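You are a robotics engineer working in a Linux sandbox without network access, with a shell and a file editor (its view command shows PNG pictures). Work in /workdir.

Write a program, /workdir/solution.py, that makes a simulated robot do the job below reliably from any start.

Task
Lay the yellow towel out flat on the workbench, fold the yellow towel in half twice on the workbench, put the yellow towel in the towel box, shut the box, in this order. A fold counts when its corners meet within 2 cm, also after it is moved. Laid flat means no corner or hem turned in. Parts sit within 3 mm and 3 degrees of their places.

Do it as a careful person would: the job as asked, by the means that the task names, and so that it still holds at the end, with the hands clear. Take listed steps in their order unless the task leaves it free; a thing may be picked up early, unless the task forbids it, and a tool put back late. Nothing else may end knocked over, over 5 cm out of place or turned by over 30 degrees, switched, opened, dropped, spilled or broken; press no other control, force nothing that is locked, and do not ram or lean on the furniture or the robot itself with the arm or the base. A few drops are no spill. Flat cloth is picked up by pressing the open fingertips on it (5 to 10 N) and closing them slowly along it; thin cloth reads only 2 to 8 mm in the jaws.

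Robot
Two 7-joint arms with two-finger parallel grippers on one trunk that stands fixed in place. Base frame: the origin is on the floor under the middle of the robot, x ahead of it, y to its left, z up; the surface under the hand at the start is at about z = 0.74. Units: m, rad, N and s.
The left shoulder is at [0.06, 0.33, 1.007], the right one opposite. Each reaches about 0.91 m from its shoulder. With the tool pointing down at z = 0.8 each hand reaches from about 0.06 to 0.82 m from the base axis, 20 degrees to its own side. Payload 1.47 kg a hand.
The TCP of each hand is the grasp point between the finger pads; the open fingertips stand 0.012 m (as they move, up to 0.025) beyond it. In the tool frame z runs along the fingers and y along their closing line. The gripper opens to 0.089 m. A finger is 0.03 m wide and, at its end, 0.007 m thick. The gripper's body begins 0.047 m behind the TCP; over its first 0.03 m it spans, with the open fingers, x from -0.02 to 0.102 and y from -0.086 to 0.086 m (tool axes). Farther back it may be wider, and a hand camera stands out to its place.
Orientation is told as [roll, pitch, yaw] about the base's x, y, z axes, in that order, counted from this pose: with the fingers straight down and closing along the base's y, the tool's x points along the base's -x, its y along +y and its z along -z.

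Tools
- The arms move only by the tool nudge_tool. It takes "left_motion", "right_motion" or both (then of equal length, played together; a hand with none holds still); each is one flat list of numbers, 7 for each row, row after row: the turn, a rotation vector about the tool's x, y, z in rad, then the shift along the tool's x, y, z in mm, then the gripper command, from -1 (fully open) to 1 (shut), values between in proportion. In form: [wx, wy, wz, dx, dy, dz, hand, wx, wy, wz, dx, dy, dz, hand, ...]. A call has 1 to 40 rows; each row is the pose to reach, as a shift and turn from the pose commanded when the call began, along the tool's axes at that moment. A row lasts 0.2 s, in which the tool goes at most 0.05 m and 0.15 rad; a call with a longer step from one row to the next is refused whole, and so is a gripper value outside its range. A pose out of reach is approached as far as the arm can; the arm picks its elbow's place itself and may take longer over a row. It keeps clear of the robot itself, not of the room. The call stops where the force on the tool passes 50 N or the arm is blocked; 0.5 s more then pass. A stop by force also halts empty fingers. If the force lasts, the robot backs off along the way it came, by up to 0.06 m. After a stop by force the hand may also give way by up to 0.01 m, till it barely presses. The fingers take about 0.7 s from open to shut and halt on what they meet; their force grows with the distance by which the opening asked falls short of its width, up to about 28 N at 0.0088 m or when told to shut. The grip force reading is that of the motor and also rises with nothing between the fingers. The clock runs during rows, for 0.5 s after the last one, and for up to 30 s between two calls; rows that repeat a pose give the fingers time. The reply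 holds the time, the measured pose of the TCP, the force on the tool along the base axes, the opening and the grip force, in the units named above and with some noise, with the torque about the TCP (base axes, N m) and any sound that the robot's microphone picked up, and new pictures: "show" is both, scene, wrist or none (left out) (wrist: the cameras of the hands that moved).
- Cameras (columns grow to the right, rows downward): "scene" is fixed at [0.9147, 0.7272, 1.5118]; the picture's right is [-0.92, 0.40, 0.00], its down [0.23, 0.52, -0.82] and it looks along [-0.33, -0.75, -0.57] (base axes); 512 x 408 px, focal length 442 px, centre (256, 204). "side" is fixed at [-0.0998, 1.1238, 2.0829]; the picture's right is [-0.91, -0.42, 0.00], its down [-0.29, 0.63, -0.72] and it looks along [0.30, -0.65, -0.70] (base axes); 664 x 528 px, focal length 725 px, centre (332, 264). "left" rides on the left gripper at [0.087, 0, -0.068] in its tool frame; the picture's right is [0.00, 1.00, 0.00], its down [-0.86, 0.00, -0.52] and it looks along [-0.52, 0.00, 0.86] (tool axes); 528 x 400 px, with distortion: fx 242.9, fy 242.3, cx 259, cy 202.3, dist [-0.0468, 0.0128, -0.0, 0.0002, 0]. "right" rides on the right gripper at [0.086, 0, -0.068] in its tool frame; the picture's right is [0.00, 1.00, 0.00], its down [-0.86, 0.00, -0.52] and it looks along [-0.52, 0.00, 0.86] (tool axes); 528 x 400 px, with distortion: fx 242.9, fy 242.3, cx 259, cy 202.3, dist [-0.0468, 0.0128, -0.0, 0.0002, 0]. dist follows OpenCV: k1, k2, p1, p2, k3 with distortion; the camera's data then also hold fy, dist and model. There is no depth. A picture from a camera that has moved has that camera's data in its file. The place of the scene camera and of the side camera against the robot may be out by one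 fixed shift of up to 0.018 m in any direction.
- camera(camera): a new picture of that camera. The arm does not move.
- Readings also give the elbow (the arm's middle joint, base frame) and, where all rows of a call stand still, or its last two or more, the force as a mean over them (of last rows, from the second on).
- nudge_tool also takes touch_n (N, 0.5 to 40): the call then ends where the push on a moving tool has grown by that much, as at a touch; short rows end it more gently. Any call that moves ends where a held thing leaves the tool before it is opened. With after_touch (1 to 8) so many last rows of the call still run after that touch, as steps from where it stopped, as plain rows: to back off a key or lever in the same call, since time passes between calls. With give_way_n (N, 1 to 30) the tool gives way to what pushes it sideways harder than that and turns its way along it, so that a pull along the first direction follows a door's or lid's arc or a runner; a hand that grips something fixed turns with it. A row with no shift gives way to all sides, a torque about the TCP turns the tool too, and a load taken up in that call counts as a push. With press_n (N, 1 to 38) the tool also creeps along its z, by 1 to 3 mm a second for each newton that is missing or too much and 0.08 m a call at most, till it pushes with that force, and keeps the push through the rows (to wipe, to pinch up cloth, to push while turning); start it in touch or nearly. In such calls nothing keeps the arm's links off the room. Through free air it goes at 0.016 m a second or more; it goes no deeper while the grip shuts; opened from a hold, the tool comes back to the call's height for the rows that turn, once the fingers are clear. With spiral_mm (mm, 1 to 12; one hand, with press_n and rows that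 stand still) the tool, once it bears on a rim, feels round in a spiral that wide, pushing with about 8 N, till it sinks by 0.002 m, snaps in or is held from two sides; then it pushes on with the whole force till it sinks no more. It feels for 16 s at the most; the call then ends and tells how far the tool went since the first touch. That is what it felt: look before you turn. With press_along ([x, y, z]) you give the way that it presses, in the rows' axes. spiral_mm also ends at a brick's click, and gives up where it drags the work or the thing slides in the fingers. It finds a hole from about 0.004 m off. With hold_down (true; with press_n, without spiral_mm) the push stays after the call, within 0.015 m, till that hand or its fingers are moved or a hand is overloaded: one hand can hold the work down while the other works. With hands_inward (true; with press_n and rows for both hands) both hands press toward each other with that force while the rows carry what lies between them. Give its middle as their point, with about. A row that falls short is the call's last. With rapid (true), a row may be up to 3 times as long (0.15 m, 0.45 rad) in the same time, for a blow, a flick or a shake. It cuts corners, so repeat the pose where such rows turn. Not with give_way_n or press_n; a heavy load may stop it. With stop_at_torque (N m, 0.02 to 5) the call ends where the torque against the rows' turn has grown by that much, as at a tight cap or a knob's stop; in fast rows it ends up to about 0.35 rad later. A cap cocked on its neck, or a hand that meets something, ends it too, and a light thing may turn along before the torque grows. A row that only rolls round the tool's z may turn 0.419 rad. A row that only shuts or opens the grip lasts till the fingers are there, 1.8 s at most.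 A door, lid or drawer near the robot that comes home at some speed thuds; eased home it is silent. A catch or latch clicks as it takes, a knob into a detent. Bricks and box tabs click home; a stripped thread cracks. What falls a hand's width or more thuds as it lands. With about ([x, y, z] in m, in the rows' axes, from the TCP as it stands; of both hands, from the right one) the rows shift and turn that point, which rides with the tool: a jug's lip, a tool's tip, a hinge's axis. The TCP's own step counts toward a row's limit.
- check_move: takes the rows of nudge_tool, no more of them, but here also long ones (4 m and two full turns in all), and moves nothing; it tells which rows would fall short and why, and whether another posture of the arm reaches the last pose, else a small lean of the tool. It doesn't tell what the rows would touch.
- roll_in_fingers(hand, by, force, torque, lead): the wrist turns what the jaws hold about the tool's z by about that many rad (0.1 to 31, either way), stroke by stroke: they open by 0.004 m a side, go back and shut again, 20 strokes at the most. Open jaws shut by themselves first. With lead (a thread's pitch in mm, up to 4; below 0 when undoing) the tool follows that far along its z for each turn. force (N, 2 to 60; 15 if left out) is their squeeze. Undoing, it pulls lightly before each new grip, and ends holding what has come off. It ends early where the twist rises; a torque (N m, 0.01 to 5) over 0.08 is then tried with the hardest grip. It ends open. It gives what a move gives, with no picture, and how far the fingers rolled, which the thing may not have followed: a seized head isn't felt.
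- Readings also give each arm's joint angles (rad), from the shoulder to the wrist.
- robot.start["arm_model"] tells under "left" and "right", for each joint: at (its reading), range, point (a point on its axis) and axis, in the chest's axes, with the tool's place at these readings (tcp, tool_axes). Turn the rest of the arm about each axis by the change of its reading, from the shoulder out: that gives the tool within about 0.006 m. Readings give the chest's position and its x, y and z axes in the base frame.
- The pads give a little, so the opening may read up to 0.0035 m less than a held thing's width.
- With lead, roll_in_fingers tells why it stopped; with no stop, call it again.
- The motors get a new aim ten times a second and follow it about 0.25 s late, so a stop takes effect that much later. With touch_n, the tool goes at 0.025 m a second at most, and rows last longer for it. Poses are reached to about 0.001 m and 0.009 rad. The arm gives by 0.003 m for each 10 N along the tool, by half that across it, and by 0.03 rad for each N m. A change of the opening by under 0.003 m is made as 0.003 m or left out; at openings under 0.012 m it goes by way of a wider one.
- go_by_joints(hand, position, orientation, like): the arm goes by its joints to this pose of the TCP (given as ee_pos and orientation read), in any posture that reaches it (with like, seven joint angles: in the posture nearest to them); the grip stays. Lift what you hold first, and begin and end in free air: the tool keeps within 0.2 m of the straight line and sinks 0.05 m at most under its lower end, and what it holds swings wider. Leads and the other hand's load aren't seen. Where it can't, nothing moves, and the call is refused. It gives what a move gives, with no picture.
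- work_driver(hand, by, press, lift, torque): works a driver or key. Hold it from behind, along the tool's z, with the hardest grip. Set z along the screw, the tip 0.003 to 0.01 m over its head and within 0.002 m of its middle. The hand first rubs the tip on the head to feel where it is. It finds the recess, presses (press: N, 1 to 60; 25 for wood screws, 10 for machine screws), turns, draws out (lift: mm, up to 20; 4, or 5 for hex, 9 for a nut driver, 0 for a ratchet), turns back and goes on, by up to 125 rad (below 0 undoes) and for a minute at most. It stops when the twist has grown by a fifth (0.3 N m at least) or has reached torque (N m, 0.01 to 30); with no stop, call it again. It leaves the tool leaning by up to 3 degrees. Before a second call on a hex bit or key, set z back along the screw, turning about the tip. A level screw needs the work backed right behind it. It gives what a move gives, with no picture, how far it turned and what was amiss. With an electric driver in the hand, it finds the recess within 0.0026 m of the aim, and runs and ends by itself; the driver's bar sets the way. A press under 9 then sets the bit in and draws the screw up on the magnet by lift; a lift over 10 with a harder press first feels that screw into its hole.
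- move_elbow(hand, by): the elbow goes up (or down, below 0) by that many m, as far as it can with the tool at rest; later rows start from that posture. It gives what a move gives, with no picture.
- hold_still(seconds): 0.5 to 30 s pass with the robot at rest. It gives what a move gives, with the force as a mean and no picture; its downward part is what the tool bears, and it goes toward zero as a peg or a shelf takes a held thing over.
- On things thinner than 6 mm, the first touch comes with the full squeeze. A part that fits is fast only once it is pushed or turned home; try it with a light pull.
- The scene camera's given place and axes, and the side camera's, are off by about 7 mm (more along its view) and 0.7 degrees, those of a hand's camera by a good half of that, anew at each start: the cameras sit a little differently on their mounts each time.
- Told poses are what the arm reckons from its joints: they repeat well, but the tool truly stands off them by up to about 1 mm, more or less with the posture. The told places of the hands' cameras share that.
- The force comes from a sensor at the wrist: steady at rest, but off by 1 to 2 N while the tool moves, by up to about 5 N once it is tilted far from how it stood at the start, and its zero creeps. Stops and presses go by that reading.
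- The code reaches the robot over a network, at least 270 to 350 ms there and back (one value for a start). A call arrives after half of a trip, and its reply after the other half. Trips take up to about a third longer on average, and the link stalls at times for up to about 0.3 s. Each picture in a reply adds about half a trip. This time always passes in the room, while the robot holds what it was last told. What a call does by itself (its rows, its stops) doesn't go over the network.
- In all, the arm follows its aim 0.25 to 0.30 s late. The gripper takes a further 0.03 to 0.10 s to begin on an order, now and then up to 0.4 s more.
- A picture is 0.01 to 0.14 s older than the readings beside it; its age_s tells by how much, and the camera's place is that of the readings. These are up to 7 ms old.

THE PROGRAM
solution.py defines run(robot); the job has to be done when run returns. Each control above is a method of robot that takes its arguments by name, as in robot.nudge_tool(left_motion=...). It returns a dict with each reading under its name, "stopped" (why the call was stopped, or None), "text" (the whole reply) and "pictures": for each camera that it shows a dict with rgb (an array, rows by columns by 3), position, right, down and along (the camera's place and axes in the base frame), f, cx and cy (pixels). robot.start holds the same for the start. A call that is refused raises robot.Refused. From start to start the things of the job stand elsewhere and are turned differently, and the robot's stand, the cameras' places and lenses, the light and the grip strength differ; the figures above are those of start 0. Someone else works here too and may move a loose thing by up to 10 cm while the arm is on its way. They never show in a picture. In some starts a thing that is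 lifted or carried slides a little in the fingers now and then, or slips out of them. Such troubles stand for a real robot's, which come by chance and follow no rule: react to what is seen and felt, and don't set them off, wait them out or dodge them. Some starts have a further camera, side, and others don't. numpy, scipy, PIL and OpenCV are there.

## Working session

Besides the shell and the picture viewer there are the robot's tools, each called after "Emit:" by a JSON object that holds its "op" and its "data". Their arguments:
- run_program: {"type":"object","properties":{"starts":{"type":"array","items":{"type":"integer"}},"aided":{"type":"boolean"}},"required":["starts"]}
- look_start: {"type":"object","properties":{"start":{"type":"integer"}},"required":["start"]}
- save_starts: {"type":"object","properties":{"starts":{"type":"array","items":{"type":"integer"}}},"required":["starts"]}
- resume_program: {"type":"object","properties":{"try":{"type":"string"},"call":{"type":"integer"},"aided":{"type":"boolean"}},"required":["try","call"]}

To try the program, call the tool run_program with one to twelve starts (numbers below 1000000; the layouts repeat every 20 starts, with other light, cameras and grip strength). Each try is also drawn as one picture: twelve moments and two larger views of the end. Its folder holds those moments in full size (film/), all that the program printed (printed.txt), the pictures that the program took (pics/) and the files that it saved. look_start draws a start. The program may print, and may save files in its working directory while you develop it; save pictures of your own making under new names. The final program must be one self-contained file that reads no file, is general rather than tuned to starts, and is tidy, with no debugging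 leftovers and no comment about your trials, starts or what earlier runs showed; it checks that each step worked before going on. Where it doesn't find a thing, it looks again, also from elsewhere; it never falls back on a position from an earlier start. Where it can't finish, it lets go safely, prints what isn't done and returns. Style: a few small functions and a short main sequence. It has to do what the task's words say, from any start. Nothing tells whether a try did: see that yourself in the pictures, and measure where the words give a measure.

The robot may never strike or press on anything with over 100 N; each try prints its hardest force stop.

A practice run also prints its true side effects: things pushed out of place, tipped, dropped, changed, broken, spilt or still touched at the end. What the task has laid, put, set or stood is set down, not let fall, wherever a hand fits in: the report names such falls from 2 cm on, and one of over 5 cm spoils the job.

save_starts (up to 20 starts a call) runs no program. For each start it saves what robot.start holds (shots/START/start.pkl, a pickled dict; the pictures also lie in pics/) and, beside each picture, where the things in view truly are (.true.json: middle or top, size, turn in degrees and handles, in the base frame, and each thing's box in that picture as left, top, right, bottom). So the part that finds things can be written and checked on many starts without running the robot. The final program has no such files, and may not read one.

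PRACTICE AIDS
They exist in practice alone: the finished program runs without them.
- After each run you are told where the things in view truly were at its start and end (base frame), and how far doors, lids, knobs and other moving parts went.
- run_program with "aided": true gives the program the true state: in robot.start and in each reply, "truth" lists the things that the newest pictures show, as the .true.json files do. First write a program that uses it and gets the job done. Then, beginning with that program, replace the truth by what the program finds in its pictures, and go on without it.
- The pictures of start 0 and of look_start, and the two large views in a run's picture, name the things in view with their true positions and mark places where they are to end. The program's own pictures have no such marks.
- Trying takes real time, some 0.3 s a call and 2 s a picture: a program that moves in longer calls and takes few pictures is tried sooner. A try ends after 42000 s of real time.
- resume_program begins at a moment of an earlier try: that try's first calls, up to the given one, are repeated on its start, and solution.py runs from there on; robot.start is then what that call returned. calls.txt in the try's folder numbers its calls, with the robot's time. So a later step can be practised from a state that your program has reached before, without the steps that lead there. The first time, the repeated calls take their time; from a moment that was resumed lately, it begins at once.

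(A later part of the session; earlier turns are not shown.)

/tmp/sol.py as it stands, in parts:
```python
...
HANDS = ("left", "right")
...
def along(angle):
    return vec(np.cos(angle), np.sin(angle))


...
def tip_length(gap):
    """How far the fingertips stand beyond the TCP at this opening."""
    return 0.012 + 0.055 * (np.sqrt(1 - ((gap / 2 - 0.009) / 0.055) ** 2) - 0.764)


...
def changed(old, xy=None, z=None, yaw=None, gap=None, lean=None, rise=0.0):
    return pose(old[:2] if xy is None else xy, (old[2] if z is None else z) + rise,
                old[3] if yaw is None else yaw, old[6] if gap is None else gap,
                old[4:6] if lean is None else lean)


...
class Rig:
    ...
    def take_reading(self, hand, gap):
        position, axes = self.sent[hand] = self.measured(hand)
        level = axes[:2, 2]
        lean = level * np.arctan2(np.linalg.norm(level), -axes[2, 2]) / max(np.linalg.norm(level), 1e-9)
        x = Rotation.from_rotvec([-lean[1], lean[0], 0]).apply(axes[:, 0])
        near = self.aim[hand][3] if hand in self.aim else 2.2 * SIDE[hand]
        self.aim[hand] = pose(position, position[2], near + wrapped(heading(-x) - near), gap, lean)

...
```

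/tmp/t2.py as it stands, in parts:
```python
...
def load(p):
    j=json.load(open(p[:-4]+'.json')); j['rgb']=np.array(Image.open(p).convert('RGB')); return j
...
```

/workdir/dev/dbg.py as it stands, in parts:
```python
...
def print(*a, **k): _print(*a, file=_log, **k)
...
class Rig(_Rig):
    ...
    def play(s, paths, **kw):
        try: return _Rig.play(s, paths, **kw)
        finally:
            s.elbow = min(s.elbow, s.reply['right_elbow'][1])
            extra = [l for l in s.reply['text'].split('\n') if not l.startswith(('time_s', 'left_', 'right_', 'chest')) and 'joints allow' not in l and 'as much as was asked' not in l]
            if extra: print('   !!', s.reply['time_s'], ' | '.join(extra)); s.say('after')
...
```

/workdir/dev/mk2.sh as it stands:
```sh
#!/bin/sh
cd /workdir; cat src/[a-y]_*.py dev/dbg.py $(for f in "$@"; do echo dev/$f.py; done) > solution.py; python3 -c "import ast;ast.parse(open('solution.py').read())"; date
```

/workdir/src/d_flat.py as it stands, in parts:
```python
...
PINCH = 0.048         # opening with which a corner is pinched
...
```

```bash
cd /workdir && grep -v "^\[carried\|quad" runs/080_start109/log.txt | cut -c1-200 | tail -22; cat src/[a-y]_*.py > solution.py; python3 -c "import solution"
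```

```text
 [0.6744 0.1006]
 [0.6762 0.1035]
 [0.6774 0.1063]
 [0.6779 0.1083]
 [0.6785 0.111 ]] 0.070321195 -0.1696787977218628
[towel] t=711.6 wall=10 elb=-0.32
    seen a=0.250 size=[0.2161 0.1391] mid=[ 0.5124 -0.0378] clear=1.00 (0.581,0.066)f0.8c2@1 (0.461,0.071)f3.6c1@111 (0.442,0.034)f6.7c1@130 (0.444,-0.132)f1.3c3@220 (0.576,-0.147)f1.2c3@191
    true [[0.575,0.048,0.743],[0.571,0.052,0.747],[0.58,0.065,0.752],[0.576,0.044,0.77]] top 0.787 open 0.28 REL [[-4,4,4],[5,17,9],[1,-4,27]] MAX 21
@fold2  A2 [-4,4,4] B2 [5,17,9] B1 [1,-4,27] MAX 21 zA1 0 top 41 t=712
@  size [216,139] fill 0.921
[towel] t=723.5 wall=41 elb=-0.32
    seen a=0.249 size=[0.2152 0.1398] mid=[ 0.513 -0.139] clear=1.00 (0.581,-0.037)f0.7c2@1 (0.462,-0.030)f3.1c1@111 (0.444,-0.233)f1.3c3@220 (0.576,-0.248)f1.1c3@190
    true [[0.575,-0.053,0.743],[0.571,-0.05,0.747],[0.581,-0.037,0.752],[0.577,-0.058,0.77]] top 0.785 open 0.28 REL [[-4,3,4],[6,16,9],[2,-5,27]] MAX 21
@fold2  A2 [-4,3,4] B2 [6,16,9] B1 [2,-5,27] MAX 21 zA1 0 top 39 t=724
@  size [215,140] fill 0.917
@draw_near
can True
== stow
@  jaws [17]
@  jaws end [14]
    box [ 0.4169 -0.5355  0.006 ] true {'centre': [0.417, -0.535, 0.767], 'yaw': -90.0, 'tilt': 0}
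@box    A2 [-7,6,1] B2 [-5,18,4] B1 [-5,0,25] MAX 19 zA1 5 top 34 t=760
```

Emit:
{"op": "run_program", "data": {"starts": [112,113,114,115,116,117,118,119,120,121,122,123]}}

```text
start 112: the program ran to its end; ended at 674 s after 270 calls; force stops 0; side effects: none; picture: runs/081_start112/film.png
truly, at the start (base frame, m): yellow towel middle [0.738, 0.248, 0.762], its own corners [[0.79, 0.215, 0.76], [0.793, 0.359, 0.796], [0.61, 0.273, 0.776], [0.703, 0.119, 0.747]], 33% lying open; workbench top [0.697, -0.145, 0.74], turned -90.0 degrees; towel box top [0.517, -0.485, 0.745], turned -90.0 degrees; towel box lid middle [0.471, 0.198, 0.757], turned -7.0 degrees; drip tray middle [0.74, 0.245, 0.754], turned -59.0 degrees
truly, at the end (base frame, m): yellow towel middle [0.513, -0.483, 0.758], its own corners [[0.606, -0.556, 0.761], [0.602, -0.55, 0.768], [0.595, -0.56, 0.748], [0.606, -0.555, 0.749]], 27% lying open; workbench top [0.697, -0.145, 0.74], turned -90.0 degrees; towel box top [0.517, -0.485, 0.745], turned -90.0 degrees; towel box lid middle [0.519, -0.485, 0.805], turned 90.0 degrees; towel box middle [0.517, -0.485, 0.767], turned -90.0 degrees
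Trying again: the fingers missed the knob
Trying again: the fingers found no cloth
Trying again: the fingers found no cloth
Trying again: stopped in row 8 (left hand): the held thing left the tool; the commanded pose is now the measured one
The towel lies folded in the shut box.

start 113: the program ran to its end; ended at 1140 s after 430 calls; force stops 0; side effects: none; picture: runs/081_start113/film.png
truly, at the start (base frame, m): yellow towel middle [0.692, 0.226, 0.762], its own corners [[0.713, 0.169, 0.76], [0.803, 0.28, 0.796], [0.606, 0.324, 0.776], [0.585, 0.146, 0.747]], 33% lying open; workbench top [0.597, -0.195, 0.74], turned -90.0 degrees; towel box top [0.417, -0.535, 0.745], turned -90.0 degrees; towel box lid middle [0.346, 0.171, 0.757], turned 175.0 degrees; drip tray middle [0.692, 0.223, 0.754], turned -96.0 degrees; towel box middle [0.417, -0.535, 0.767], turned -90.0 degrees
truly, at the end (base frame, m): yellow towel middle [0.418, -0.532, 0.757], its own corners [[0.508, -0.599, 0.748], [0.516, -0.593, 0.748], [0.515, -0.6, 0.759], [0.509, -0.602, 0.771]], 28% lying open; workbench top [0.597, -0.195, 0.74], turned -90.0 degrees; towel box lid middle [0.416, -0.534, 0.805], turned -90.0 degrees; towel box middle [0.417, -0.535, 0.767], turned -90.0 degrees
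Trying again: the corners of the folds do not meet
Trying again: the hems of the first fold do not meet
Trying again: stopped in row 4 (right hand): the held thing left the tool; the commanded pose is now the measured one
Trying again: the hems of the first fold do not meet
Trying again: the fingers found no cloth
The towel lies folded in the shut box.

start 114: the program ran to its end; ended at 488 s after 191 calls; force stops 0; side effects: none; picture: runs/081_start114/film.png
truly, at the start (base frame, m): yellow towel middle [0.602, 0.137, 0.762], its own corners [[0.633, 0.084, 0.76], [0.702, 0.21, 0.796], [0.5, 0.218, 0.776], [0.511, 0.039, 0.747]], 32% lying open; workbench top [0.647, -0.245, 0.74], turned -90.0 degrees; towel box top [0.467, -0.585, 0.745], turned -90.0 degrees; towel box lid middle [0.377, 0.119, 0.757], turned -2.0 degrees; drip tray middle [0.603, 0.133, 0.754], turned -86.0 degrees
truly, at the end (base frame, m): yellow towel middle [0.462, -0.579, 0.757], its own corners [[0.553, -0.653, 0.768], [0.563, -0.646, 0.754], [0.548, -0.645, 0.754], [0.551, -0.647, 0.748]], 27% lying open; workbench top [0.647, -0.245, 0.74], turned -90.0 degrees; towel box top [0.467, -0.585, 0.745], turned -90.0 degrees; towel box lid middle [0.467, -0.585, 0.805], turned 90.0 degrees; towel box middle [0.467, -0.585, 0.767], turned -90.0 degrees
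Trying again: the fingers found no cloth
The towel lies folded in the shut box.

start 115: the program ran to its end; ended at 1235 s after 474 calls; force stops 0; side effects: none; picture: runs/081_start115/film.png
truly, at the start (base frame, m): yellow towel middle [0.669, 0.32, 0.762], its own corners [[0.697, 0.266, 0.76], [0.773, 0.388, 0.796], [0.572, 0.408, 0.776], [0.573, 0.228, 0.747]], 32% lying open; workbench top [0.697, -0.145, 0.74], turned -90.0 degrees; towel box top [0.517, -0.485, 0.745], turned -90.0 degrees; towel box lid middle [0.423, 0.242, 0.757], turned -7.0 degrees; drip tray middle [0.669, 0.317, 0.754], turned -89.0 degrees; towel box middle [0.517, -0.485, 0.767], turned -90.0 degrees
truly, at the end (base frame, m): yellow towel middle [0.511, -0.479, 0.757], its own corners [[0.601, -0.547, 0.77], [0.606, -0.54, 0.759], [0.605, -0.548, 0.754], [0.606, -0.549, 0.748]], 26% lying open; workbench top [0.697, -0.145, 0.74], turned -90.0 degrees; towel box top [0.517, -0.485, 0.745], turned -90.0 degrees; towel box lid middle [0.518, -0.485, 0.805], turned 90.0 degrees; towel box middle [0.517, -0.485, 0.767], turned -90.0 degrees
Trying again: the corners of the folds do not meet
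Trying again: the corners of the folds do not meet
Trying again: the fingers missed the knob
The towel lies folded in the shut box.

start 116: the program ran to its end; ended at 1847 s after 679 calls; force stops 0; side effects: none; picture: runs/081_start116/film.png
truly, at the start (base frame, m): yellow towel middle [0.716, 0.22, 0.762], its own corners [[0.749, 0.169, 0.76], [0.811, 0.298, 0.796], [0.609, 0.296, 0.776], [0.63, 0.117, 0.747]], 32% lying open; workbench top [0.597, -0.195, 0.74], turned -90.0 degrees; towel box top [0.417, -0.535, 0.745], turned -90.0 degrees; towel box lid middle [0.37, 0.198, 0.757], turned 2.0 degrees; drip tray middle [0.716, 0.217, 0.754], turned -83.0 degrees; towel box middle [0.417, -0.535, 0.767], turned -90.0 degrees
truly, at the end (base frame, m): yellow towel middle [0.423, -0.529, 0.757], its own corners [[0.517, -0.603, 0.76], [0.51, -0.605, 0.77], [0.508, -0.603, 0.748], [0.516, -0.597, 0.75]], 28% lying open; workbench top [0.597, -0.195, 0.74], turned -90.0 degrees; towel box top [0.417, -0.535, 0.745], turned -90.0 degrees; towel box lid middle [0.419, -0.535, 0.805], turned 90.0 degrees; towel box middle [0.417, -0.535, 0.767], turned -90.0 degrees
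Trying again: the fingers found no cloth
Trying again: the fingers found no cloth
Trying again: the corners of the folds do not meet
Trying again: the hems of the first fold do not meet
Trying again: stopped in row 3 (right hand): the held thing left the tool; the commanded pose is now the measured one
Trying again: the fingers caught more than the cloth
The towel lies folded in the shut box.

start 117: the program ran to its end; ended at 1009 s after 366 calls; force stops 0; side effects: none; picture: runs/081_start117/film.png
truly, at the start (base frame, m): yellow towel middle [0.717, 0.131, 0.762], its own corners [[0.72, 0.07, 0.76], [0.839, 0.151, 0.796], [0.663, 0.25, 0.776], [0.591, 0.086, 0.747]], 33% lying open; workbench top [0.647, -0.295, 0.74], turned -90.0 degrees; towel box top [0.467, -0.635, 0.745], turned -90.0 degrees; towel box lid middle [0.422, 0.105, 0.757], turned -2.0 degrees
truly, at the end (base frame, m): yellow towel middle [0.467, -0.63, 0.758], its own corners [[0.552, -0.703, 0.749], [0.566, -0.691, 0.752], [0.564, -0.696, 0.758], [0.556, -0.696, 0.772]], 27% lying open; workbench top [0.647, -0.295, 0.74], turned -90.0 degrees; towel box top [0.467, -0.635, 0.745], turned -90.0 degrees; towel box lid middle [0.468, -0.636, 0.805], turned 90.0 degrees; towel box middle [0.467, -0.635, 0.767], turned -90.0 degrees
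Trying again: the hems of the first fold do not meet
Trying again: the hems of the first fold do not meet
The towel lies folded in the shut box.

start 118: the program ran to its end; ended at 986 s after 379 calls; force stops 0; side effects: none; picture: runs/081_start118/film.png
truly, at the start (base frame, m): yellow towel middle [0.695, 0.134, 0.762], its own corners [[0.699, 0.074, 0.76], [0.817, 0.156, 0.796], [0.639, 0.253, 0.776], [0.57, 0.087, 0.747]], 32% lying open; workbench top [0.647, -0.245, 0.74], turned -90.0 degrees; towel box top [0.467, -0.585, 0.745], turned -90.0 degrees; towel box lid middle [0.415, 0.118, 0.757], turned 3.0 degrees; drip tray middle [0.694, 0.131, 0.754], turned -112.0 degrees
truly, at the end (base frame, m): yellow towel middle [0.47, -0.582, 0.758], its own corners [[0.567, -0.65, 0.754], [0.56, -0.646, 0.748], [0.552, -0.658, 0.769], [0.563, -0.653, 0.758]], 27% lying open; workbench top [0.647, -0.245, 0.74], turned -90.0 degrees; towel box top [0.467, -0.585, 0.745], turned -90.0 degrees; towel box lid middle [0.466, -0.586, 0.805], turned 90.0 degrees; towel box middle [0.467, -0.585, 0.767], turned -90.0 degrees
Trying again: the fingers missed the knob
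Trying again: the corners of the folds do not meet
Trying again: stopped in row 20 (right hand): the held thing left the tool; the commanded pose is now the measured one
The towel lies folded in the shut box.

start 119: the program ran to its end; ended at 469 s after 184 calls; force stops 0; side effects: none; picture: runs/081_start119/film.png
truly, at the start (base frame, m): yellow towel middle [0.633, 0.241, 0.762], its own corners [[0.671, 0.193, 0.76], [0.721, 0.328, 0.796], [0.52, 0.307, 0.776], [0.557, 0.132, 0.747]], 32% lying open; workbench top [0.597, -0.195, 0.74], turned -90.0 degrees; towel box top [0.417, -0.535, 0.745], turned -90.0 degrees; towel box lid middle [0.374, 0.197, 0.757], turned -1.0 degrees; drip tray middle [0.634, 0.238, 0.754], turned -78.0 degrees; towel box middle [0.417, -0.535, 0.767], turned -90.0 degrees
truly, at the end (base frame, m): yellow towel middle [0.412, -0.531, 0.758], its own corners [[0.512, -0.606, 0.762], [0.509, -0.603, 0.752], [0.496, -0.6, 0.753], [0.499, -0.599, 0.748]], 26% lying open; workbench top [0.597, -0.195, 0.74], turned -90.0 degrees; towel box lid middle [0.42, -0.535, 0.805], turned 90.0 degrees; towel box middle [0.418, -0.535, 0.767], turned -90.0 degrees
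The towel lies folded in the shut box.

start 120: the program ran to its end; ended at 3015 s after 1249 calls; force stops 0; side effects: none; picture: runs/081_start120/film.png
truly, at the start (base frame, m): yellow towel middle [0.739, 0.195, 0.762], its own corners [[0.768, 0.141, 0.76], [0.842, 0.264, 0.796], [0.641, 0.281, 0.776], [0.644, 0.102, 0.747]], 32% lying open; workbench top [0.647, -0.245, 0.74], turned -90.0 degrees; towel box top [0.467, -0.585, 0.745], turned -90.0 degrees; towel box lid middle [0.425, 0.177, 0.757], turned -1.0 degrees; towel box middle [0.467, -0.585, 0.767], turned -90.0 degrees; drip tray middle [0.74, 0.192, 0.754], turned -89.0 degrees
truly, at the end (base frame, m): yellow towel middle [0.477, -0.588, 0.759], its own corners [[0.57, -0.653, 0.771], [0.568, -0.655, 0.776], [0.543, -0.645, 0.748], [0.569, -0.65, 0.763]], 27% lying open; workbench top [0.647, -0.245, 0.74], turned -90.0 degrees; towel box top [0.467, -0.585, 0.745], turned -90.0 degrees; towel box lid middle [0.361, 0.231, 0.757], turned -1.0 degrees; towel box middle [0.467, -0.585, 0.767], turned -90.0 degrees
Trying again: the fingers missed the knob
Trying again: the lid does not sit as it should
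Trying again: the lid does not sit as it should
Trying again: the lid does not sit as it should
Trying again: the lid does not sit as it should
Trying again: the lid does not sit as it should
Trying again: the lid does not sit as it should
Trying again: the lid does not sit as it should
Trying again: the lid does not sit as it should
Trying again: the lid does not sit as it should
Trying again: the lid does not sit as it should
Trying again: the lid does not sit as it should
Trying again: the lid does not sit as it should
Trying again: the lid does not sit as it should
Trying again: the fingers found no cloth
Trying again: a layer of the packet slipped from the fingers
Trying again: the fingers found no cloth
Trying again: the lid does not sit as it should
Trying again: the lid does not sit as it should
Trying again: the lid does not sit as it should
Trying again: the lid does not sit as it should
Trying again: the lid does not sit as it should
Trying again: the lid does not sit as it should
Trying again: the lid does not sit as it should
Trying again: the lid does not sit as it should
Trying again: the lid does not sit as it should
Trying again: the lid does not sit as it should
Trying again: the lid does not sit as it should
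Trying again: the lid does not sit as it should
Trying again: the lid does not sit as it should
Trying again: the lid does not sit as it should
Trying again: the lid does not sit as it should
Not done: the box is not shut

start 121: the program ran to its end; ended at 1717 s after 640 calls; force stops 1, the hardest at 86 N; side effects: none; picture: runs/081_start121/film.png
truly, at the start (base frame, m): yellow towel middle [0.69, 0.242, 0.762], its own corners [[0.717, 0.187, 0.76], [0.795, 0.307, 0.796], [0.594, 0.331, 0.776], [0.592, 0.151, 0.747]], 33% lying open; workbench top [0.597, -0.195, 0.74], turned -90.0 degrees; towel box top [0.417, -0.535, 0.745], turned -90.0 degrees; towel box lid middle [0.366, 0.204, 0.757], turned 8.0 degrees; drip tray middle [0.69, 0.238, 0.754], turned -90.0 degrees
truly, at the end (base frame, m): yellow towel middle [0.419, -0.533, 0.758], its own corners [[0.51, -0.604, 0.748], [0.518, -0.593, 0.754], [0.514, -0.601, 0.759], [0.508, -0.602, 0.771]], 27% lying open; workbench top [0.597, -0.195, 0.74], turned -90.0 degrees; towel box lid middle [0.418, -0.536, 0.805], turned 90.0 degrees; towel box middle [0.417, -0.535, 0.767], turned -90.0 degrees
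Trying again: the fingers found no cloth
Trying again: stopped in row 3 (right hand): the held thing left the tool; the commanded pose is now the measured one
Trying again: the towel does not come to lie flat
Trying again: the fingers found no cloth
Trying again: stopped in row 7 (right hand): the force on the tool passed its limit at 86 N (the readings are from after the stop); the commanded pose is now the measured one
Trying again: the fingers found no cloth
Trying again: the corners of the folds do not meet
Trying again: the corners of the folds do not meet
Trying again: stopped in row 15 (right hand): the held thing left the tool; the commanded pose is now the measured one
The towel lies folded in the shut box.

start 122: the program ran to its end; ended at 406 s after 166 calls; force stops 0; side effects: none; picture: runs/081_start122/film.png
truly, at the start (base frame, m): yellow towel middle [0.661, 0.245, 0.762], its own corners [[0.702, 0.2, 0.76], [0.741, 0.339, 0.796], [0.543, 0.301, 0.776], [0.594, 0.129, 0.747]], 32% lying open; workbench top [0.597, -0.195, 0.74], turned -90.0 degrees; towel box top [0.417, -0.535, 0.745], turned -90.0 degrees; towel box lid middle [0.359, 0.148, 0.757], turned -172.0 degrees
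truly, at the end (base frame, m): yellow towel middle [0.412, -0.527, 0.758], its own corners [[0.509, -0.589, 0.77], [0.507, -0.587, 0.759], [0.508, -0.596, 0.754], [0.506, -0.595, 0.748]], 26% lying open; workbench top [0.597, -0.195, 0.74], turned -90.0 degrees; towel box top [0.418, -0.535, 0.745], turned -90.0 degrees; towel box lid middle [0.419, -0.536, 0.805], turned -90.0 degrees; towel box middle [0.418, -0.535, 0.767], turned -90.0 degrees
The towel lies folded in the shut box.

start 123: the program ran to its end; ended at 1545 s after 569 calls; force stops 0; side effects: none; picture: runs/081_start123/film.png
truly, at the start (base frame, m): yellow towel middle [0.666, 0.242, 0.762], its own corners [[0.704, 0.194, 0.76], [0.755, 0.328, 0.796], [0.554, 0.309, 0.776], [0.589, 0.133, 0.747]], 32% lying open; workbench top [0.647, -0.195, 0.74], turned -90.0 degrees; towel box top [0.467, -0.535, 0.745], turned -90.0 degrees; towel box lid middle [0.397, 0.168, 0.757], turned 10.0 degrees
truly, at the end (base frame, m): yellow towel middle [0.461, -0.532, 0.758], its own corners [[0.55, -0.604, 0.754], [0.551, -0.604, 0.748], [0.548, -0.599, 0.766], [0.562, -0.599, 0.755]], 28% lying open; workbench top [0.647, -0.195, 0.74], turned -90.0 degrees; towel box lid middle [0.468, -0.536, 0.805], turned 90.0 degrees; towel box middle [0.467, -0.535, 0.767], turned -90.0 degrees
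Trying again: the corners of the folds do not meet
Trying again: the fingers found no cloth
Trying again: stopped in row 20 (right hand): the held thing left the tool; the commanded pose is now the measured one
Trying again: the corners of the folds do not meet
Trying again: stopped in row 9 (right hand): the held thing left the tool; the commanded pose is now the measured one
Trying again: the fingers found no cloth
The towel lies folded in the shut box.
```

```bash
cd /workdir; ls runs/081_start120/pics | wc -l; ls runs/081_start120/pics | tail -12; tail -30 runs/081_start120/calls.txt | cut -c1-150; ls runs/081_start121/pics | wc -l; grep -n -i "stop\|force" runs/081_start121/calls.txt | head; ls dev
```

```text
492
947_right.json
947_right.png
957_right.json
957_right.png
967_right.json
967_right.png
969_right.json
969_right.png
984_right.json
984_right.png
986_right.json
986_right.png
1220 2946.2 s nudge_tool
1221 2949.2 s go_by_joints
1222 2955.0 s nudge_tool
1223 2955.3 s camera
1224 2956.7 s nudge_tool
1225 2957.0 s camera
1226 2963.2 s nudge_tool
1227 2963.4 s camera
1228 2965.6 s nudge_tool
1229 2968.5 s nudge_tool
1230 2970.3 s nudge_tool
1231 2971.7 s nudge_tool
1232 2973.8 s nudge_tool
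1233 2976.6 s nudge_tool
1234 2978.4 s nudge_tool
1235 2979.9 s nudge_tool
1236 2984.3 s nudge_tool
1237 2987.1 s nudge_tool
1238 2989.0 s nudge_tool
1239 2990.4 s nudge_tool
1240 2996.0 s nudge_tool
1241 2996.2 s camera
1242 2999.0 s nudge_tool
1243 3001.8 s nudge_tool
1244 3004.4 s nudge_tool
1245 3004.7 s camera
1246 3006.0 s nudge_tool
1247 3008.0 s nudge_tool
1248 3009.2 s nudge_tool
1249 3015.2 s nudge_tool
182
a.sh
brief.sh
c.py
col.py
ctx.py
cyc.py
data
dbg.py
dists.py
dv.py
e1.py
e2.py
e3.py
e4.py
e5.py
e6.py
e7.py
e8.py
e9.py
est.py
est2.py
f1.py
f1stat.py
g1.py
g2.py
g3.py
h1.py
h2.py
h3.py
h4.py
h5.py
harvest.py
inbox.py
j9.py
jaw.py
k.sh
k1.py
k2.py
kx.py
last.sh
lib.py
m1.py
m10.py
m11.py
m12.py
m13.py
m14.py
m15.py
m16.py
m17.py
m18.py
m2.py
m3.py
m4.py
m5.py
m6.py
m7.py
m8.py
m9.py
mk.sh
mk2.sh
mont.py
n1.py
n2.py
n3.py
n4.py
nv.py
old_e_fold.txt
qstat.py
reg.py
reg2.py
reg3.py
reg4.py
s.sh
seq.py
sheet.py
slid.py
t1.py
t10.py
t2.py
t3.py
t4.py
t5.py
t6.py
t7.py
t8.py
t9.py
thr.py
top.py
truths.py
wid.py
x.py
z6.py
z7.py
zoom.py
zoom0.py
```

View /workdir/runs/081_start120/film.png

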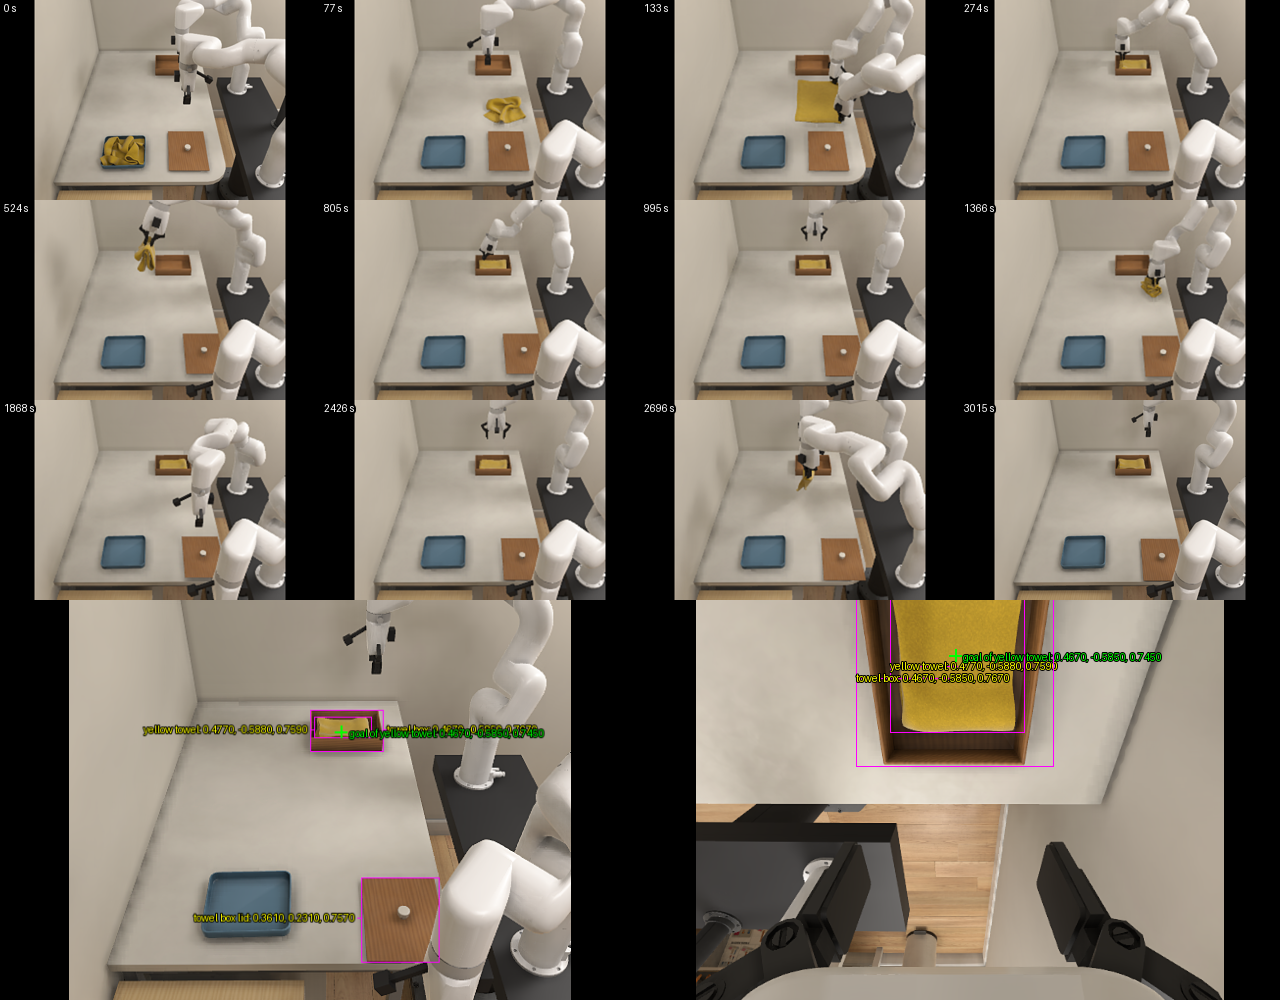

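```bash
cd /workdir && cat dev/harvest.py | head -30; cat dev/mont.py; ls runs/081_start120/pics | sort -n | tail -8; mkdir -p dev/data/k081 && cp -r runs/081_start120/pics dev/data/k081/p120 && cp -r runs/081_start121/pics dev/data/k081/p121; cat runs/081_start120/pics/$(ls runs/081_start120/pics | sort -n | grep json | tail -1)
```

```text
"""saves outlines + truth of fold pictures: dev/data/RUN.pkl"""
import glob,re,sys,json,pickle,os,numpy as np
from PIL import Image
sys.path.insert(0,'/workdir/dev')
from zoom import pics
os.makedirs('/workdir/dev/data',exist_ok=True)
R=[]
for f in sorted(glob.glob(f'/workdir/runs/{sys.argv[1]}_*/log.txt')):
    run=f.split('/')[-2]; T=open(f).read(); ts,fs=pics(run); ts=np.array(ts)
    m=re.findall(r'mount \[(.*?)\]',T)
    if not m: continue
    mount=np.array(m[-1].split(),float)
    def pic(s,k):
        t=float(re.findall(r'\[towel\] t=(\S+)',s)[k]); p=fs[int(np.argmin(abs(ts-t-.4)))]
        p=p if p.endswith('.png') else p+'.png'
        return dict(json.load(open(p[:-4]+'.json')),rgb=np.array(Image.open(p).convert('RGB')))
    for c in T.split('@cycle')[1:]:
        if '@fold1' not in c: continue
        par=eval(c.split('\n')[0]); a,b=c.split('== fold_lengthwise')
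        tr=lambda s,k: np.array(eval(re.findall(r'true (\[\[\S+)',s)[k]))*1000
        qd=lambda s: np.array(eval(re.findall(r'quad (\S+)',s)[0]))*1000
        C=tr(a,-1); ids=[np.argmax(C[:,:2]@w) for w in ((-1,1),(-1,-1),(1,-1),(1,1))]
        r=dict(run=run,mount=mount,par=par,C0=C[ids],Q0=qd(b),C1=tr(b,0)[ids],P0=pic(a,-1),P1=pic(b,0),j=[eval(x) for x in re.findall(r'jaws (?:end )?(\[.*\])',b)])
        if '@fold2' in b:
            d=b.split('== fold_across')[1]; r.update(Q1=qd(d),C2=tr(d,0)[ids],P2=pic(d,0))
        R.append(r)
pickle.dump(R,open(f'/workdir/dev/data/{sys.argv[1]}.pkl','wb')); print(len(R))
#!/usr/bin/env python3
"""mont.py out cols width file..."""
import sys,cv2,numpy as np,os
out,cols,w=sys.argv[1],int(sys.argv[2]),int(sys.argv[3]); ims=[]
for f in sys.argv[4:]:
    im=cv2.imread(f); h=int(w*0.78); s=min(w/im.shape[1],h/im.shape[0])
    im=cv2.resize(im,None,fx=s,fy=s,interpolation=cv2.INTER_AREA if s<1 else cv2.INTER_CUBIC)
    c=np.zeros((h,w,3),np.uint8); c[:min(h,im.shape[0]),:min(w,im.shape[1])]=im[:h,:w]
    cv2.putText(c,os.path.basename(f)[:-4],(3,14),0,0.5,(0,0,255),1); ims.append(c)
while len(ims)%cols: ims.append(ims[0]*0)
cv2.imwrite(out,np.vstack([np.hstack(ims[i:i+cols]) for i in range(0,len(ims),cols)]))
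1301_right.json
1301_right.png
1303_right.json
1303_right.png
1318_right.json
1318_right.png
1322_right.json
1322_right.png
{"position": [0.4442, 0.2297, 0.8453], "right": [0.0007, -1.0, -0.0047], "down": [-0.8539, -0.003, 0.5204], "along": [-0.5204, 0.0036, -0.8539], "f": 242.9, "cx": 259.0, "cy": 202.3, "fy": 242.3, "dist": [-0.0468, 0.0128, -0.0, 0.0002, 0], "model": "radial", "age_s": 0.098}
```

```bash
cd /workdir && P=runs/081_start120/pics; python3 dev/mont.py v/m.png 2 600 $P/1303_right.png $P/1318_right.png $P/1322_right.png $P/1301_right.png
```

```text
(no output)
```

View /workdir/v/m.png

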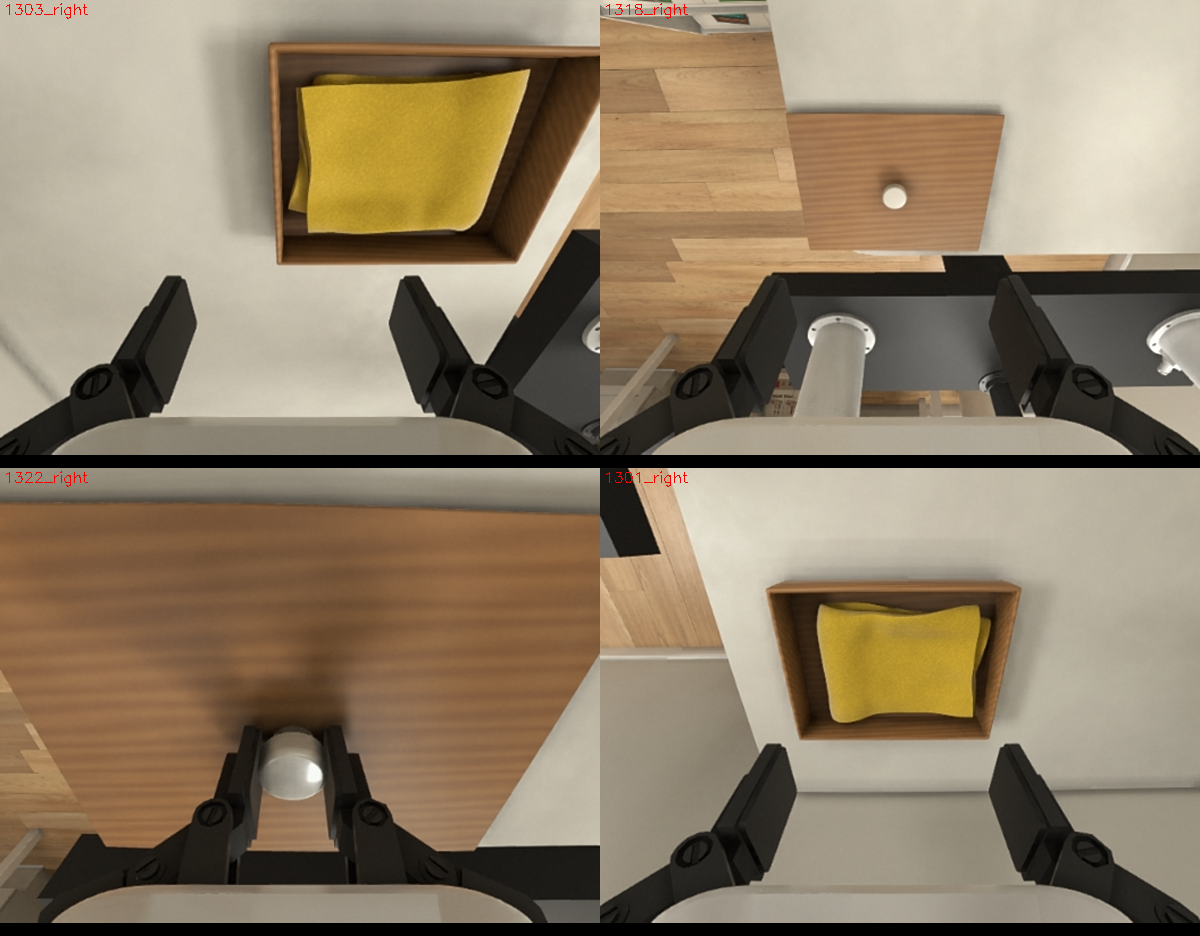

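```bash
cd /workdir && cat > dev/up.py <<'E'
import glob,re,sys,numpy as np
for run in sys.argv[1:]:
  for f in sorted(glob.glob(f'/workdir/runs/{run}_*/log.txt')):
    for c in open(f).read().split('@cycle')[1:]:
        b=[float(x) for x in re.findall(r'probe bench (\S+)',c)]; x=[float(x) for x in re.findall(r'probe box (\S+)',c)]
        e=re.findall(r'@box.*MAX (\d+)',c); e2=re.findall(r'@fold2.*MAX (\d+)',c)
        b=b[-3:]
        if len(b)==3 and (max(b+x)>b[0]+1.0 or max(b+x)>16.8): print(f.split('/')[-2],b,x,e2,e)
E
python3 dev/up.py 065 069 078 079
```

```text
069_start80 [15.4, 14.5, 14.7] [17.3] ['11', '9'] ['17']
069_start85 [14.3, 13.7, 12.3] [16.5, 11.8, 14.3] ['15', '16'] ['42', '43', '43']
069_start86 [14.9, 13.5, 14.0] [16.4, 13.3, 12.9] ['11', '9'] ['14', '15']
069_start86 [18.3, 8.7, 15.1] [] ['31', '26'] []
069_start86 [15.2, 14.2, 13.9] [18.0] ['9', '9'] ['23']
069_start87 [14.1, 12.3, 12.6] [22.2, 39.6, 12.5] ['16', '17'] ['22', '25', '25']
069_start88 [13.9, 12.7, 13.0] [17.8] ['13', '11'] ['27']
069_start96 [14.4, 13.0, 13.1] [17.6] ['15', '14'] ['23']
078_start105 [13.6, 9.9, 12.4] [16.5, 11.4, 14.5] ['25', '23'] ['30', '30']
078_start111 [14.3, 13.6, 14.3] [15.9, 13.2, 13.0] ['17', '12'] ['14', '15', '15']
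078_start95 [15.0, 14.8, 14.3] [16.5, 14.9, 13.4] ['13', '13'] ['19', '23']
078_start98 [13.6, 5.3, 10.9] [15.1, 7.2, 11.6] ['28', '24'] ['23', '23']
```

```bash
cd /workdir && cat runs/081_start121/printed.txt; ls runs/081_start121/film; python3 - <<'E'
import re,glob,json,os
L=[l.split() for l in open('/workdir/runs/081_start121/calls.txt') if l[0].isdigit()]
cams=[l for l in L if l[3]=='camera']
fs=sorted(glob.glob('/workdir/runs/081_start121/pics/*.json'),key=lambda f:int(os.path.basename(f).split('_')[0]))
print(len(cams),len(fs))
fs=fs[-len(cams):]
for c,f in zip(cams,fs):
    j=json.load(open(f)); print(c[0],c[1],os.path.basename(f)[:-5],[round(v,2) for v in j['position']],end=' | ')
E
```

```text
Trying again: the fingers found no cloth
Trying again: stopped in row 3 (right hand): the held thing left the tool; the commanded pose is now the measured one
Trying again: the towel does not come to lie flat
Trying again: the fingers found no cloth
Trying again: stopped in row 7 (right hand): the force on the tool passed its limit at 86 N (the readings are from after the stop); the commanded pose is now the measured one
Trying again: the fingers found no cloth
Trying again: the corners of the folds do not meet
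Trying again: the corners of the folds do not meet
Trying again: stopped in row 15 (right hand): the held thing left the tool; the commanded pose is now the measured one
The towel lies folded in the shut box.
00_0s.png
01_57s.png
02_96s.png
03_166s.png
04_270s.png
05_431s.png
06_592s.png
07_819s.png
08_1008s.png
09_1245s.png
10_1458s.png
11_1717s.png
87 91
2 6.0 003_right [0.5, -0.34, 1.12] | 4 8.0 005_right [0.41, -0.4, 1.12] | 6 9.8 007_right [0.44, -0.38, 1.15] | 8 13.7 010_right [0.57, -0.59, 1.07] | 10 17.7 012_right [0.37, -0.65, 1.15] | 12 21.7 015_right [0.56, -0.23, 1.12] | 14 25.8 017_left [0.55, 0.2, 1.08] | 16 28.5 020_left [0.5, 0.22, 1.08] | 18 32.1 022_left [0.72, 0.2, 1.12] | 20 34.8 025_left [0.81, 0.19, 1.13] | 22 36.7 027_left [0.8, 0.27, 1.16] | 24 38.7 029_left [0.79, 0.27, 1.23] | 32 64.2 041_right [0.61, -0.17, 1.12] | 41 90.0 054_right [0.61, -0.17, 1.12] | 53 123.4 070_right [0.61, -0.17, 1.12] | 65 156.1 086_right [0.61, -0.17, 1.12] | 77 189.2 101_right [0.61, -0.17, 1.12] | 89 221.4 115_right [0.61, -0.17, 1.12] | 97 247.4 125_right [0.61, -0.17, 1.12] | 109 283.7 139_right [0.61, -0.17, 1.12] | 121 320.8 153_right [0.61, -0.17, 1.12] | 133 354.7 167_right [0.61, -0.17, 1.12] | 145 387.6 181_right [0.61, -0.17, 1.12] | 157 420.9 194_right [0.61, -0.17, 1.12] | 165 446.9 203_right [0.61, -0.17, 1.12] | 179 485.6 219_right [0.61, -0.17, 1.12] | 191 522.1 232_right [0.61, -0.17, 1.12] | 199 544.3 241_right [0.61, -0.17, 1.11] | 211 575.6 254_right [0.61, -0.18, 1.12] | 219 602.6 263_right [0.61, -0.17, 1.12] | 228 627.0 273_right [0.61, -0.17, 1.12] | 240 659.8 286_right [0.61, -0.17, 1.12] | 241 660.5 287_right [0.61, -0.17, 1.12] | 249 687.4 295_right [0.61, -0.17, 1.12] | 256 704.0 303_right [0.61, -0.17, 1.12] | 265 730.6 312_right [0.61, -0.17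, 1.12] | 277 767.5 325_right [0.61, -0.17, 1.12] | 285 789.2 334_right [0.61, -0.17, 1.12] | 293 812.2 342_right [0.61, -0.17, 1.11] | 305 846.5 355_right [0.61, -0.17, 1.12] | 313 872.3 364_right [0.61, -0.17, 1.12] | 322 896.0 373_right [0.61, -0.18, 1.12] | 334 928.4 386_right [0.61, -0.17, 1.12] | 346 962.4 399_right [0.61, -0.17, 1.12] | 350 976.9 403_right [0.58, -0.16, 1.12] | 360 1004.2 413_right [0.65, -0.16, 1.12] | 370 1028.3 424_right [0.65, -0.06, 1.12] | 372 1030.7 426_right [0.58, 0.05, 1.01] | 387 1063.6 442_right [0.61, -0.18, 1.12] | 395 1089.8 450_right [0.61, -0.17, 1.11] | 397 1093.0 452_right [0.47, -0.3, 1.15] | 406 1118.5 461_right [0.61, -0.17, 1.12] | 415 1143.7 471_right [0.61, -0.17, 1.12] | 427 1175.2 483_right [0.61, -0.17, 1.12] | 439 1210.1 496_right [0.61, -0.17, 1.12] | 443 1225.6 500_right [0.58, -0.16, 1.12] | 453 1258.3 511_right [0.65, -0.16, 1.12] | 463 1283.3 521_right [0.64, -0.05, 1.12] | 465 1285.7 523_right [0.56, 0.04, 1.01] | 476 1307.2 534_right [0.61, -0.17, 1.12] | 484 1332.5 543_right [0.61, -0.17, 1.12] | 493 1357.7 552_right [0.61, -0.18, 1.12] | 495 1360.0 554_right [0.62, -0.17, 1.15] | 507 1397.2 567_right [0.61, -0.17, 1.12] | 519 1431.0 579_right [0.61, -0.17, 1.12] | 531 1465.4 592_right [0.61, -0.17, 1.12] | 537 1482.7 598_right [0.59, -0.18, 1.12] | 547 1515.1 608_right [0.66, -0.19, 1.12] | 557 1538.6 619_right [0.66, -0.09, 1.12] | 559 1540.9 621_right [0.6, 0.01, 1.01] | 573 1574.7 635_right [0.42, -0.4, 1.12] | 575 1578.6 637_right [0.66, -0.08, 1.12] | 589 1616.9 651_right [0.42, -0.4, 1.12] | 591 1618.6 654_right [0.42, -0.4, 1.07] | 593 1625.0 656_right [0.51, -0.6, 1.01] | 607 1657.5 670_right [0.5, 0.23, 1.08] | 611 1665.7 674_right [0.45, 0.21, 0.85] | 615 1674.0 678_right [0.41, -0.27, 1.15] | 617 1676.2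 680_right [0.42, -0.4, 1.12] | 619 1678.0 682_right [0.42, -0.4, 1.07] | 621 1683.3 684_right [0.5, 0.21, 1.08] | 623 1687.6 686_right [0.44, -0.03, 1.08] | 627 1695.5 690_right [0.43, -0.08, 0.85] | 630 1700.8 693_right [0.42, -0.43, 0.93] | 632 1702.6 695_right [0.42, -0.43, 0.93] | 636 1708.2 700_right [0.42, -0.45, 0.9] | 639 1713.2 703_right [0.42, -0.4, 1.12] | 
```

```bash
cd /workdir && sed -n 266,294p runs/081_start121/calls.txt | tr '\n' ';'; P=runs/081_start121/pics; python3 dev/mont.py v/m.png 6 300 $(for n in 041 054 070 086 101 115 125 139 153 167 181 194 203 219 232 241 254 263 273 286 295 303 312 325 334 342 355 364 373 386; do echo $P/${n}_right.png; done)
```

```text
266 737.2 s nudge_tool;267 739.5 s nudge_tool;268 741.4 s nudge_tool;269 743.3 s nudge_tool;270 745.5 s nudge_tool;271 748.9 s nudge_tool;272 751.8 s nudge_tool;273 754.6 s nudge_tool;274 758.0 s nudge_tool;275 761.1 s nudge_tool;276 767.1 s nudge_tool;277 767.5 s camera;278 773.9 s nudge_tool;279 776.1 s nudge_tool;280 778.5 s nudge_tool;281 780.3 s nudge_tool;282 782.5 s nudge_tool;283 784.0 s nudge_tool;284 788.9 s nudge_tool;285 789.2 s camera;286 794.9 s nudge_tool;287 797.2 s nudge_tool;288 799.2 s nudge_tool;289 801.0 s nudge_tool;290 803.3 s nudge_tool;291 806.1 s nudge_tool;292 811.8 s nudge_tool;293 812.2 s camera;294 818.5 s nudge_tool;
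```

View /workdir/v/m.png

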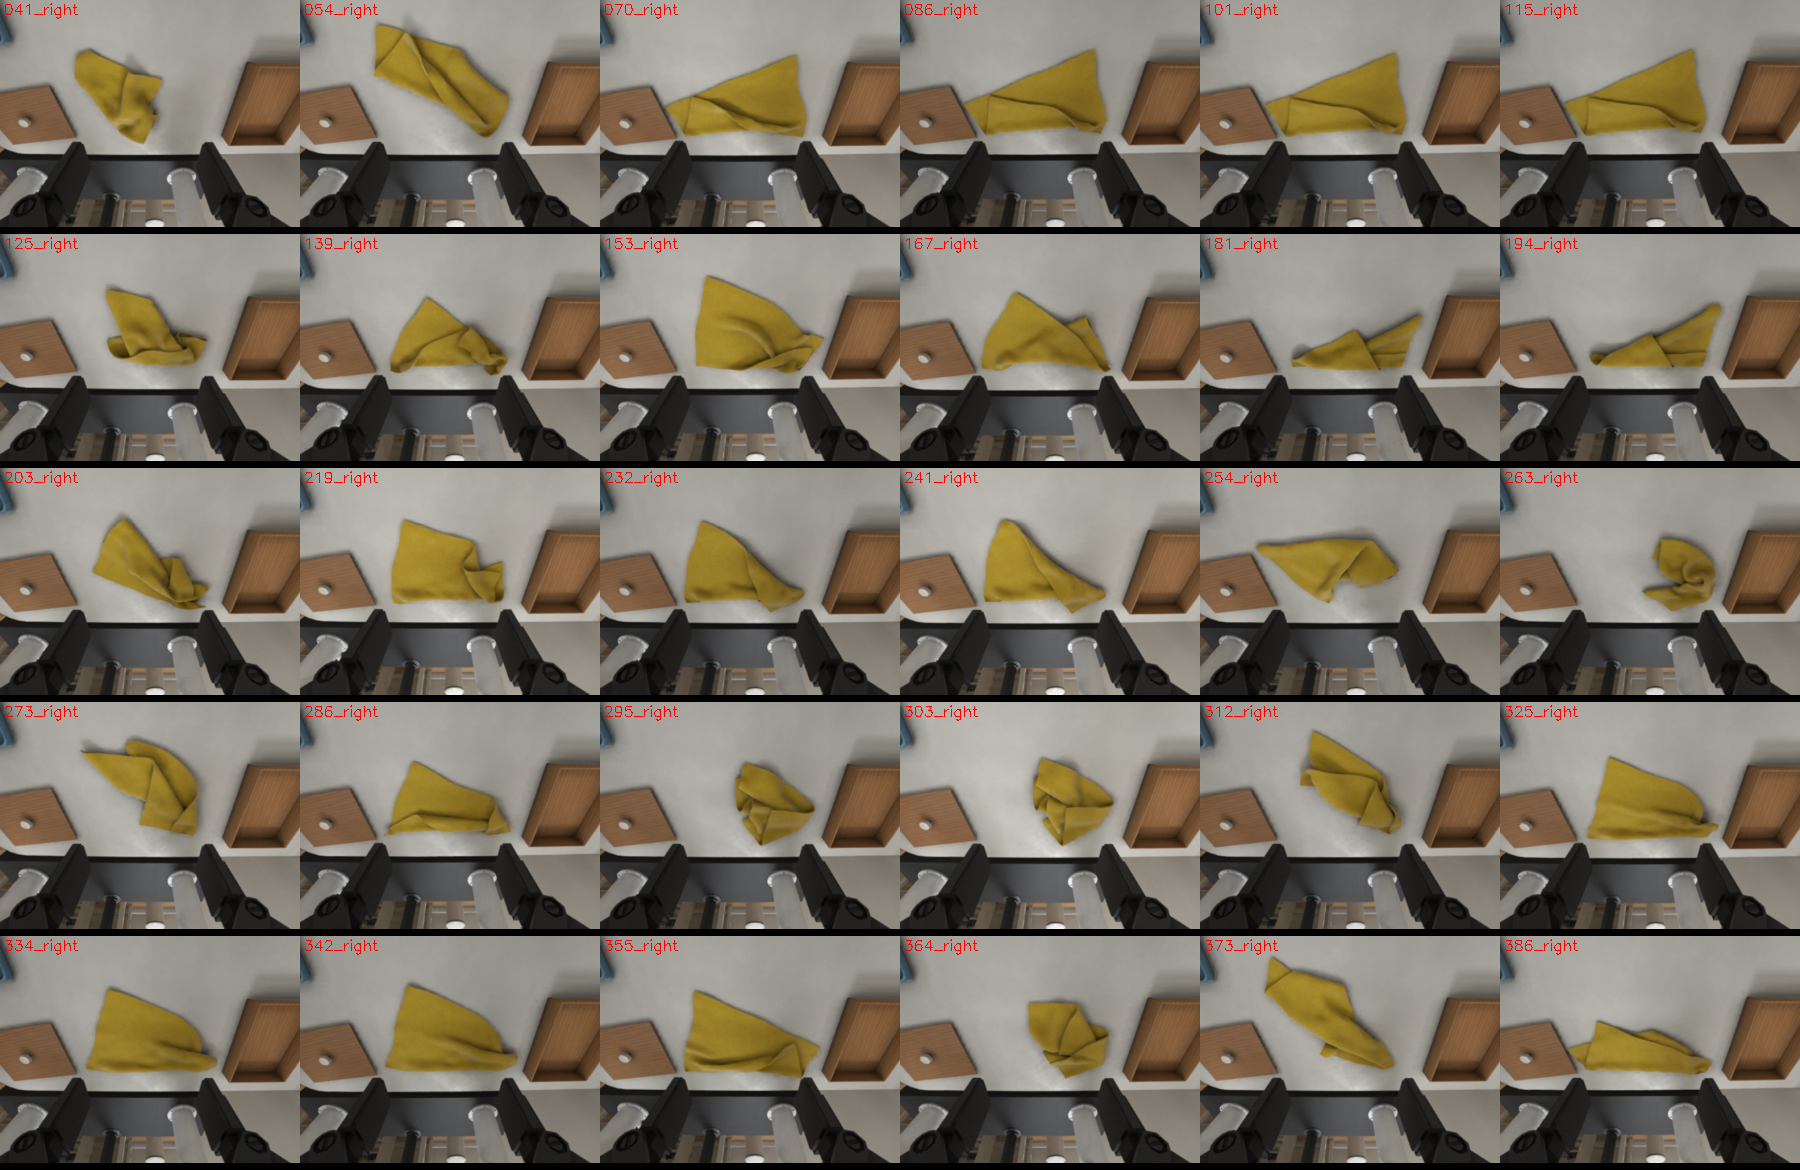

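```bash
cd /workdir && cat > dev/m16.py <<'E'
def run(robot):
    _print(robot.start['text'])
    rig = Rig(robot); gap = PINCH
    for h in HANDS: rig.take_reading(h, gap); _print(rig.aim[h])
    def closing(p):
        wiggle = 0.001 * along(p[3])
        return [changed(p, xy=p[:2] + wiggle * (k % 2), gap=gap * share, rise=tip_length(gap * share) - tip_length(gap) - 0.0025)
                for k, share in enumerate((1, 1, 0.85, 0.7, 0.55, 0.4, 0))]
    try: rig.play({h: closing(rig.aim[h]) for h in HANDS}, show='both')
    except Trouble as t: pass
    _print(rig.reply['text'])
E
dev/mk2.sh m16
```

```text
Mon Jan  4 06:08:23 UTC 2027
```

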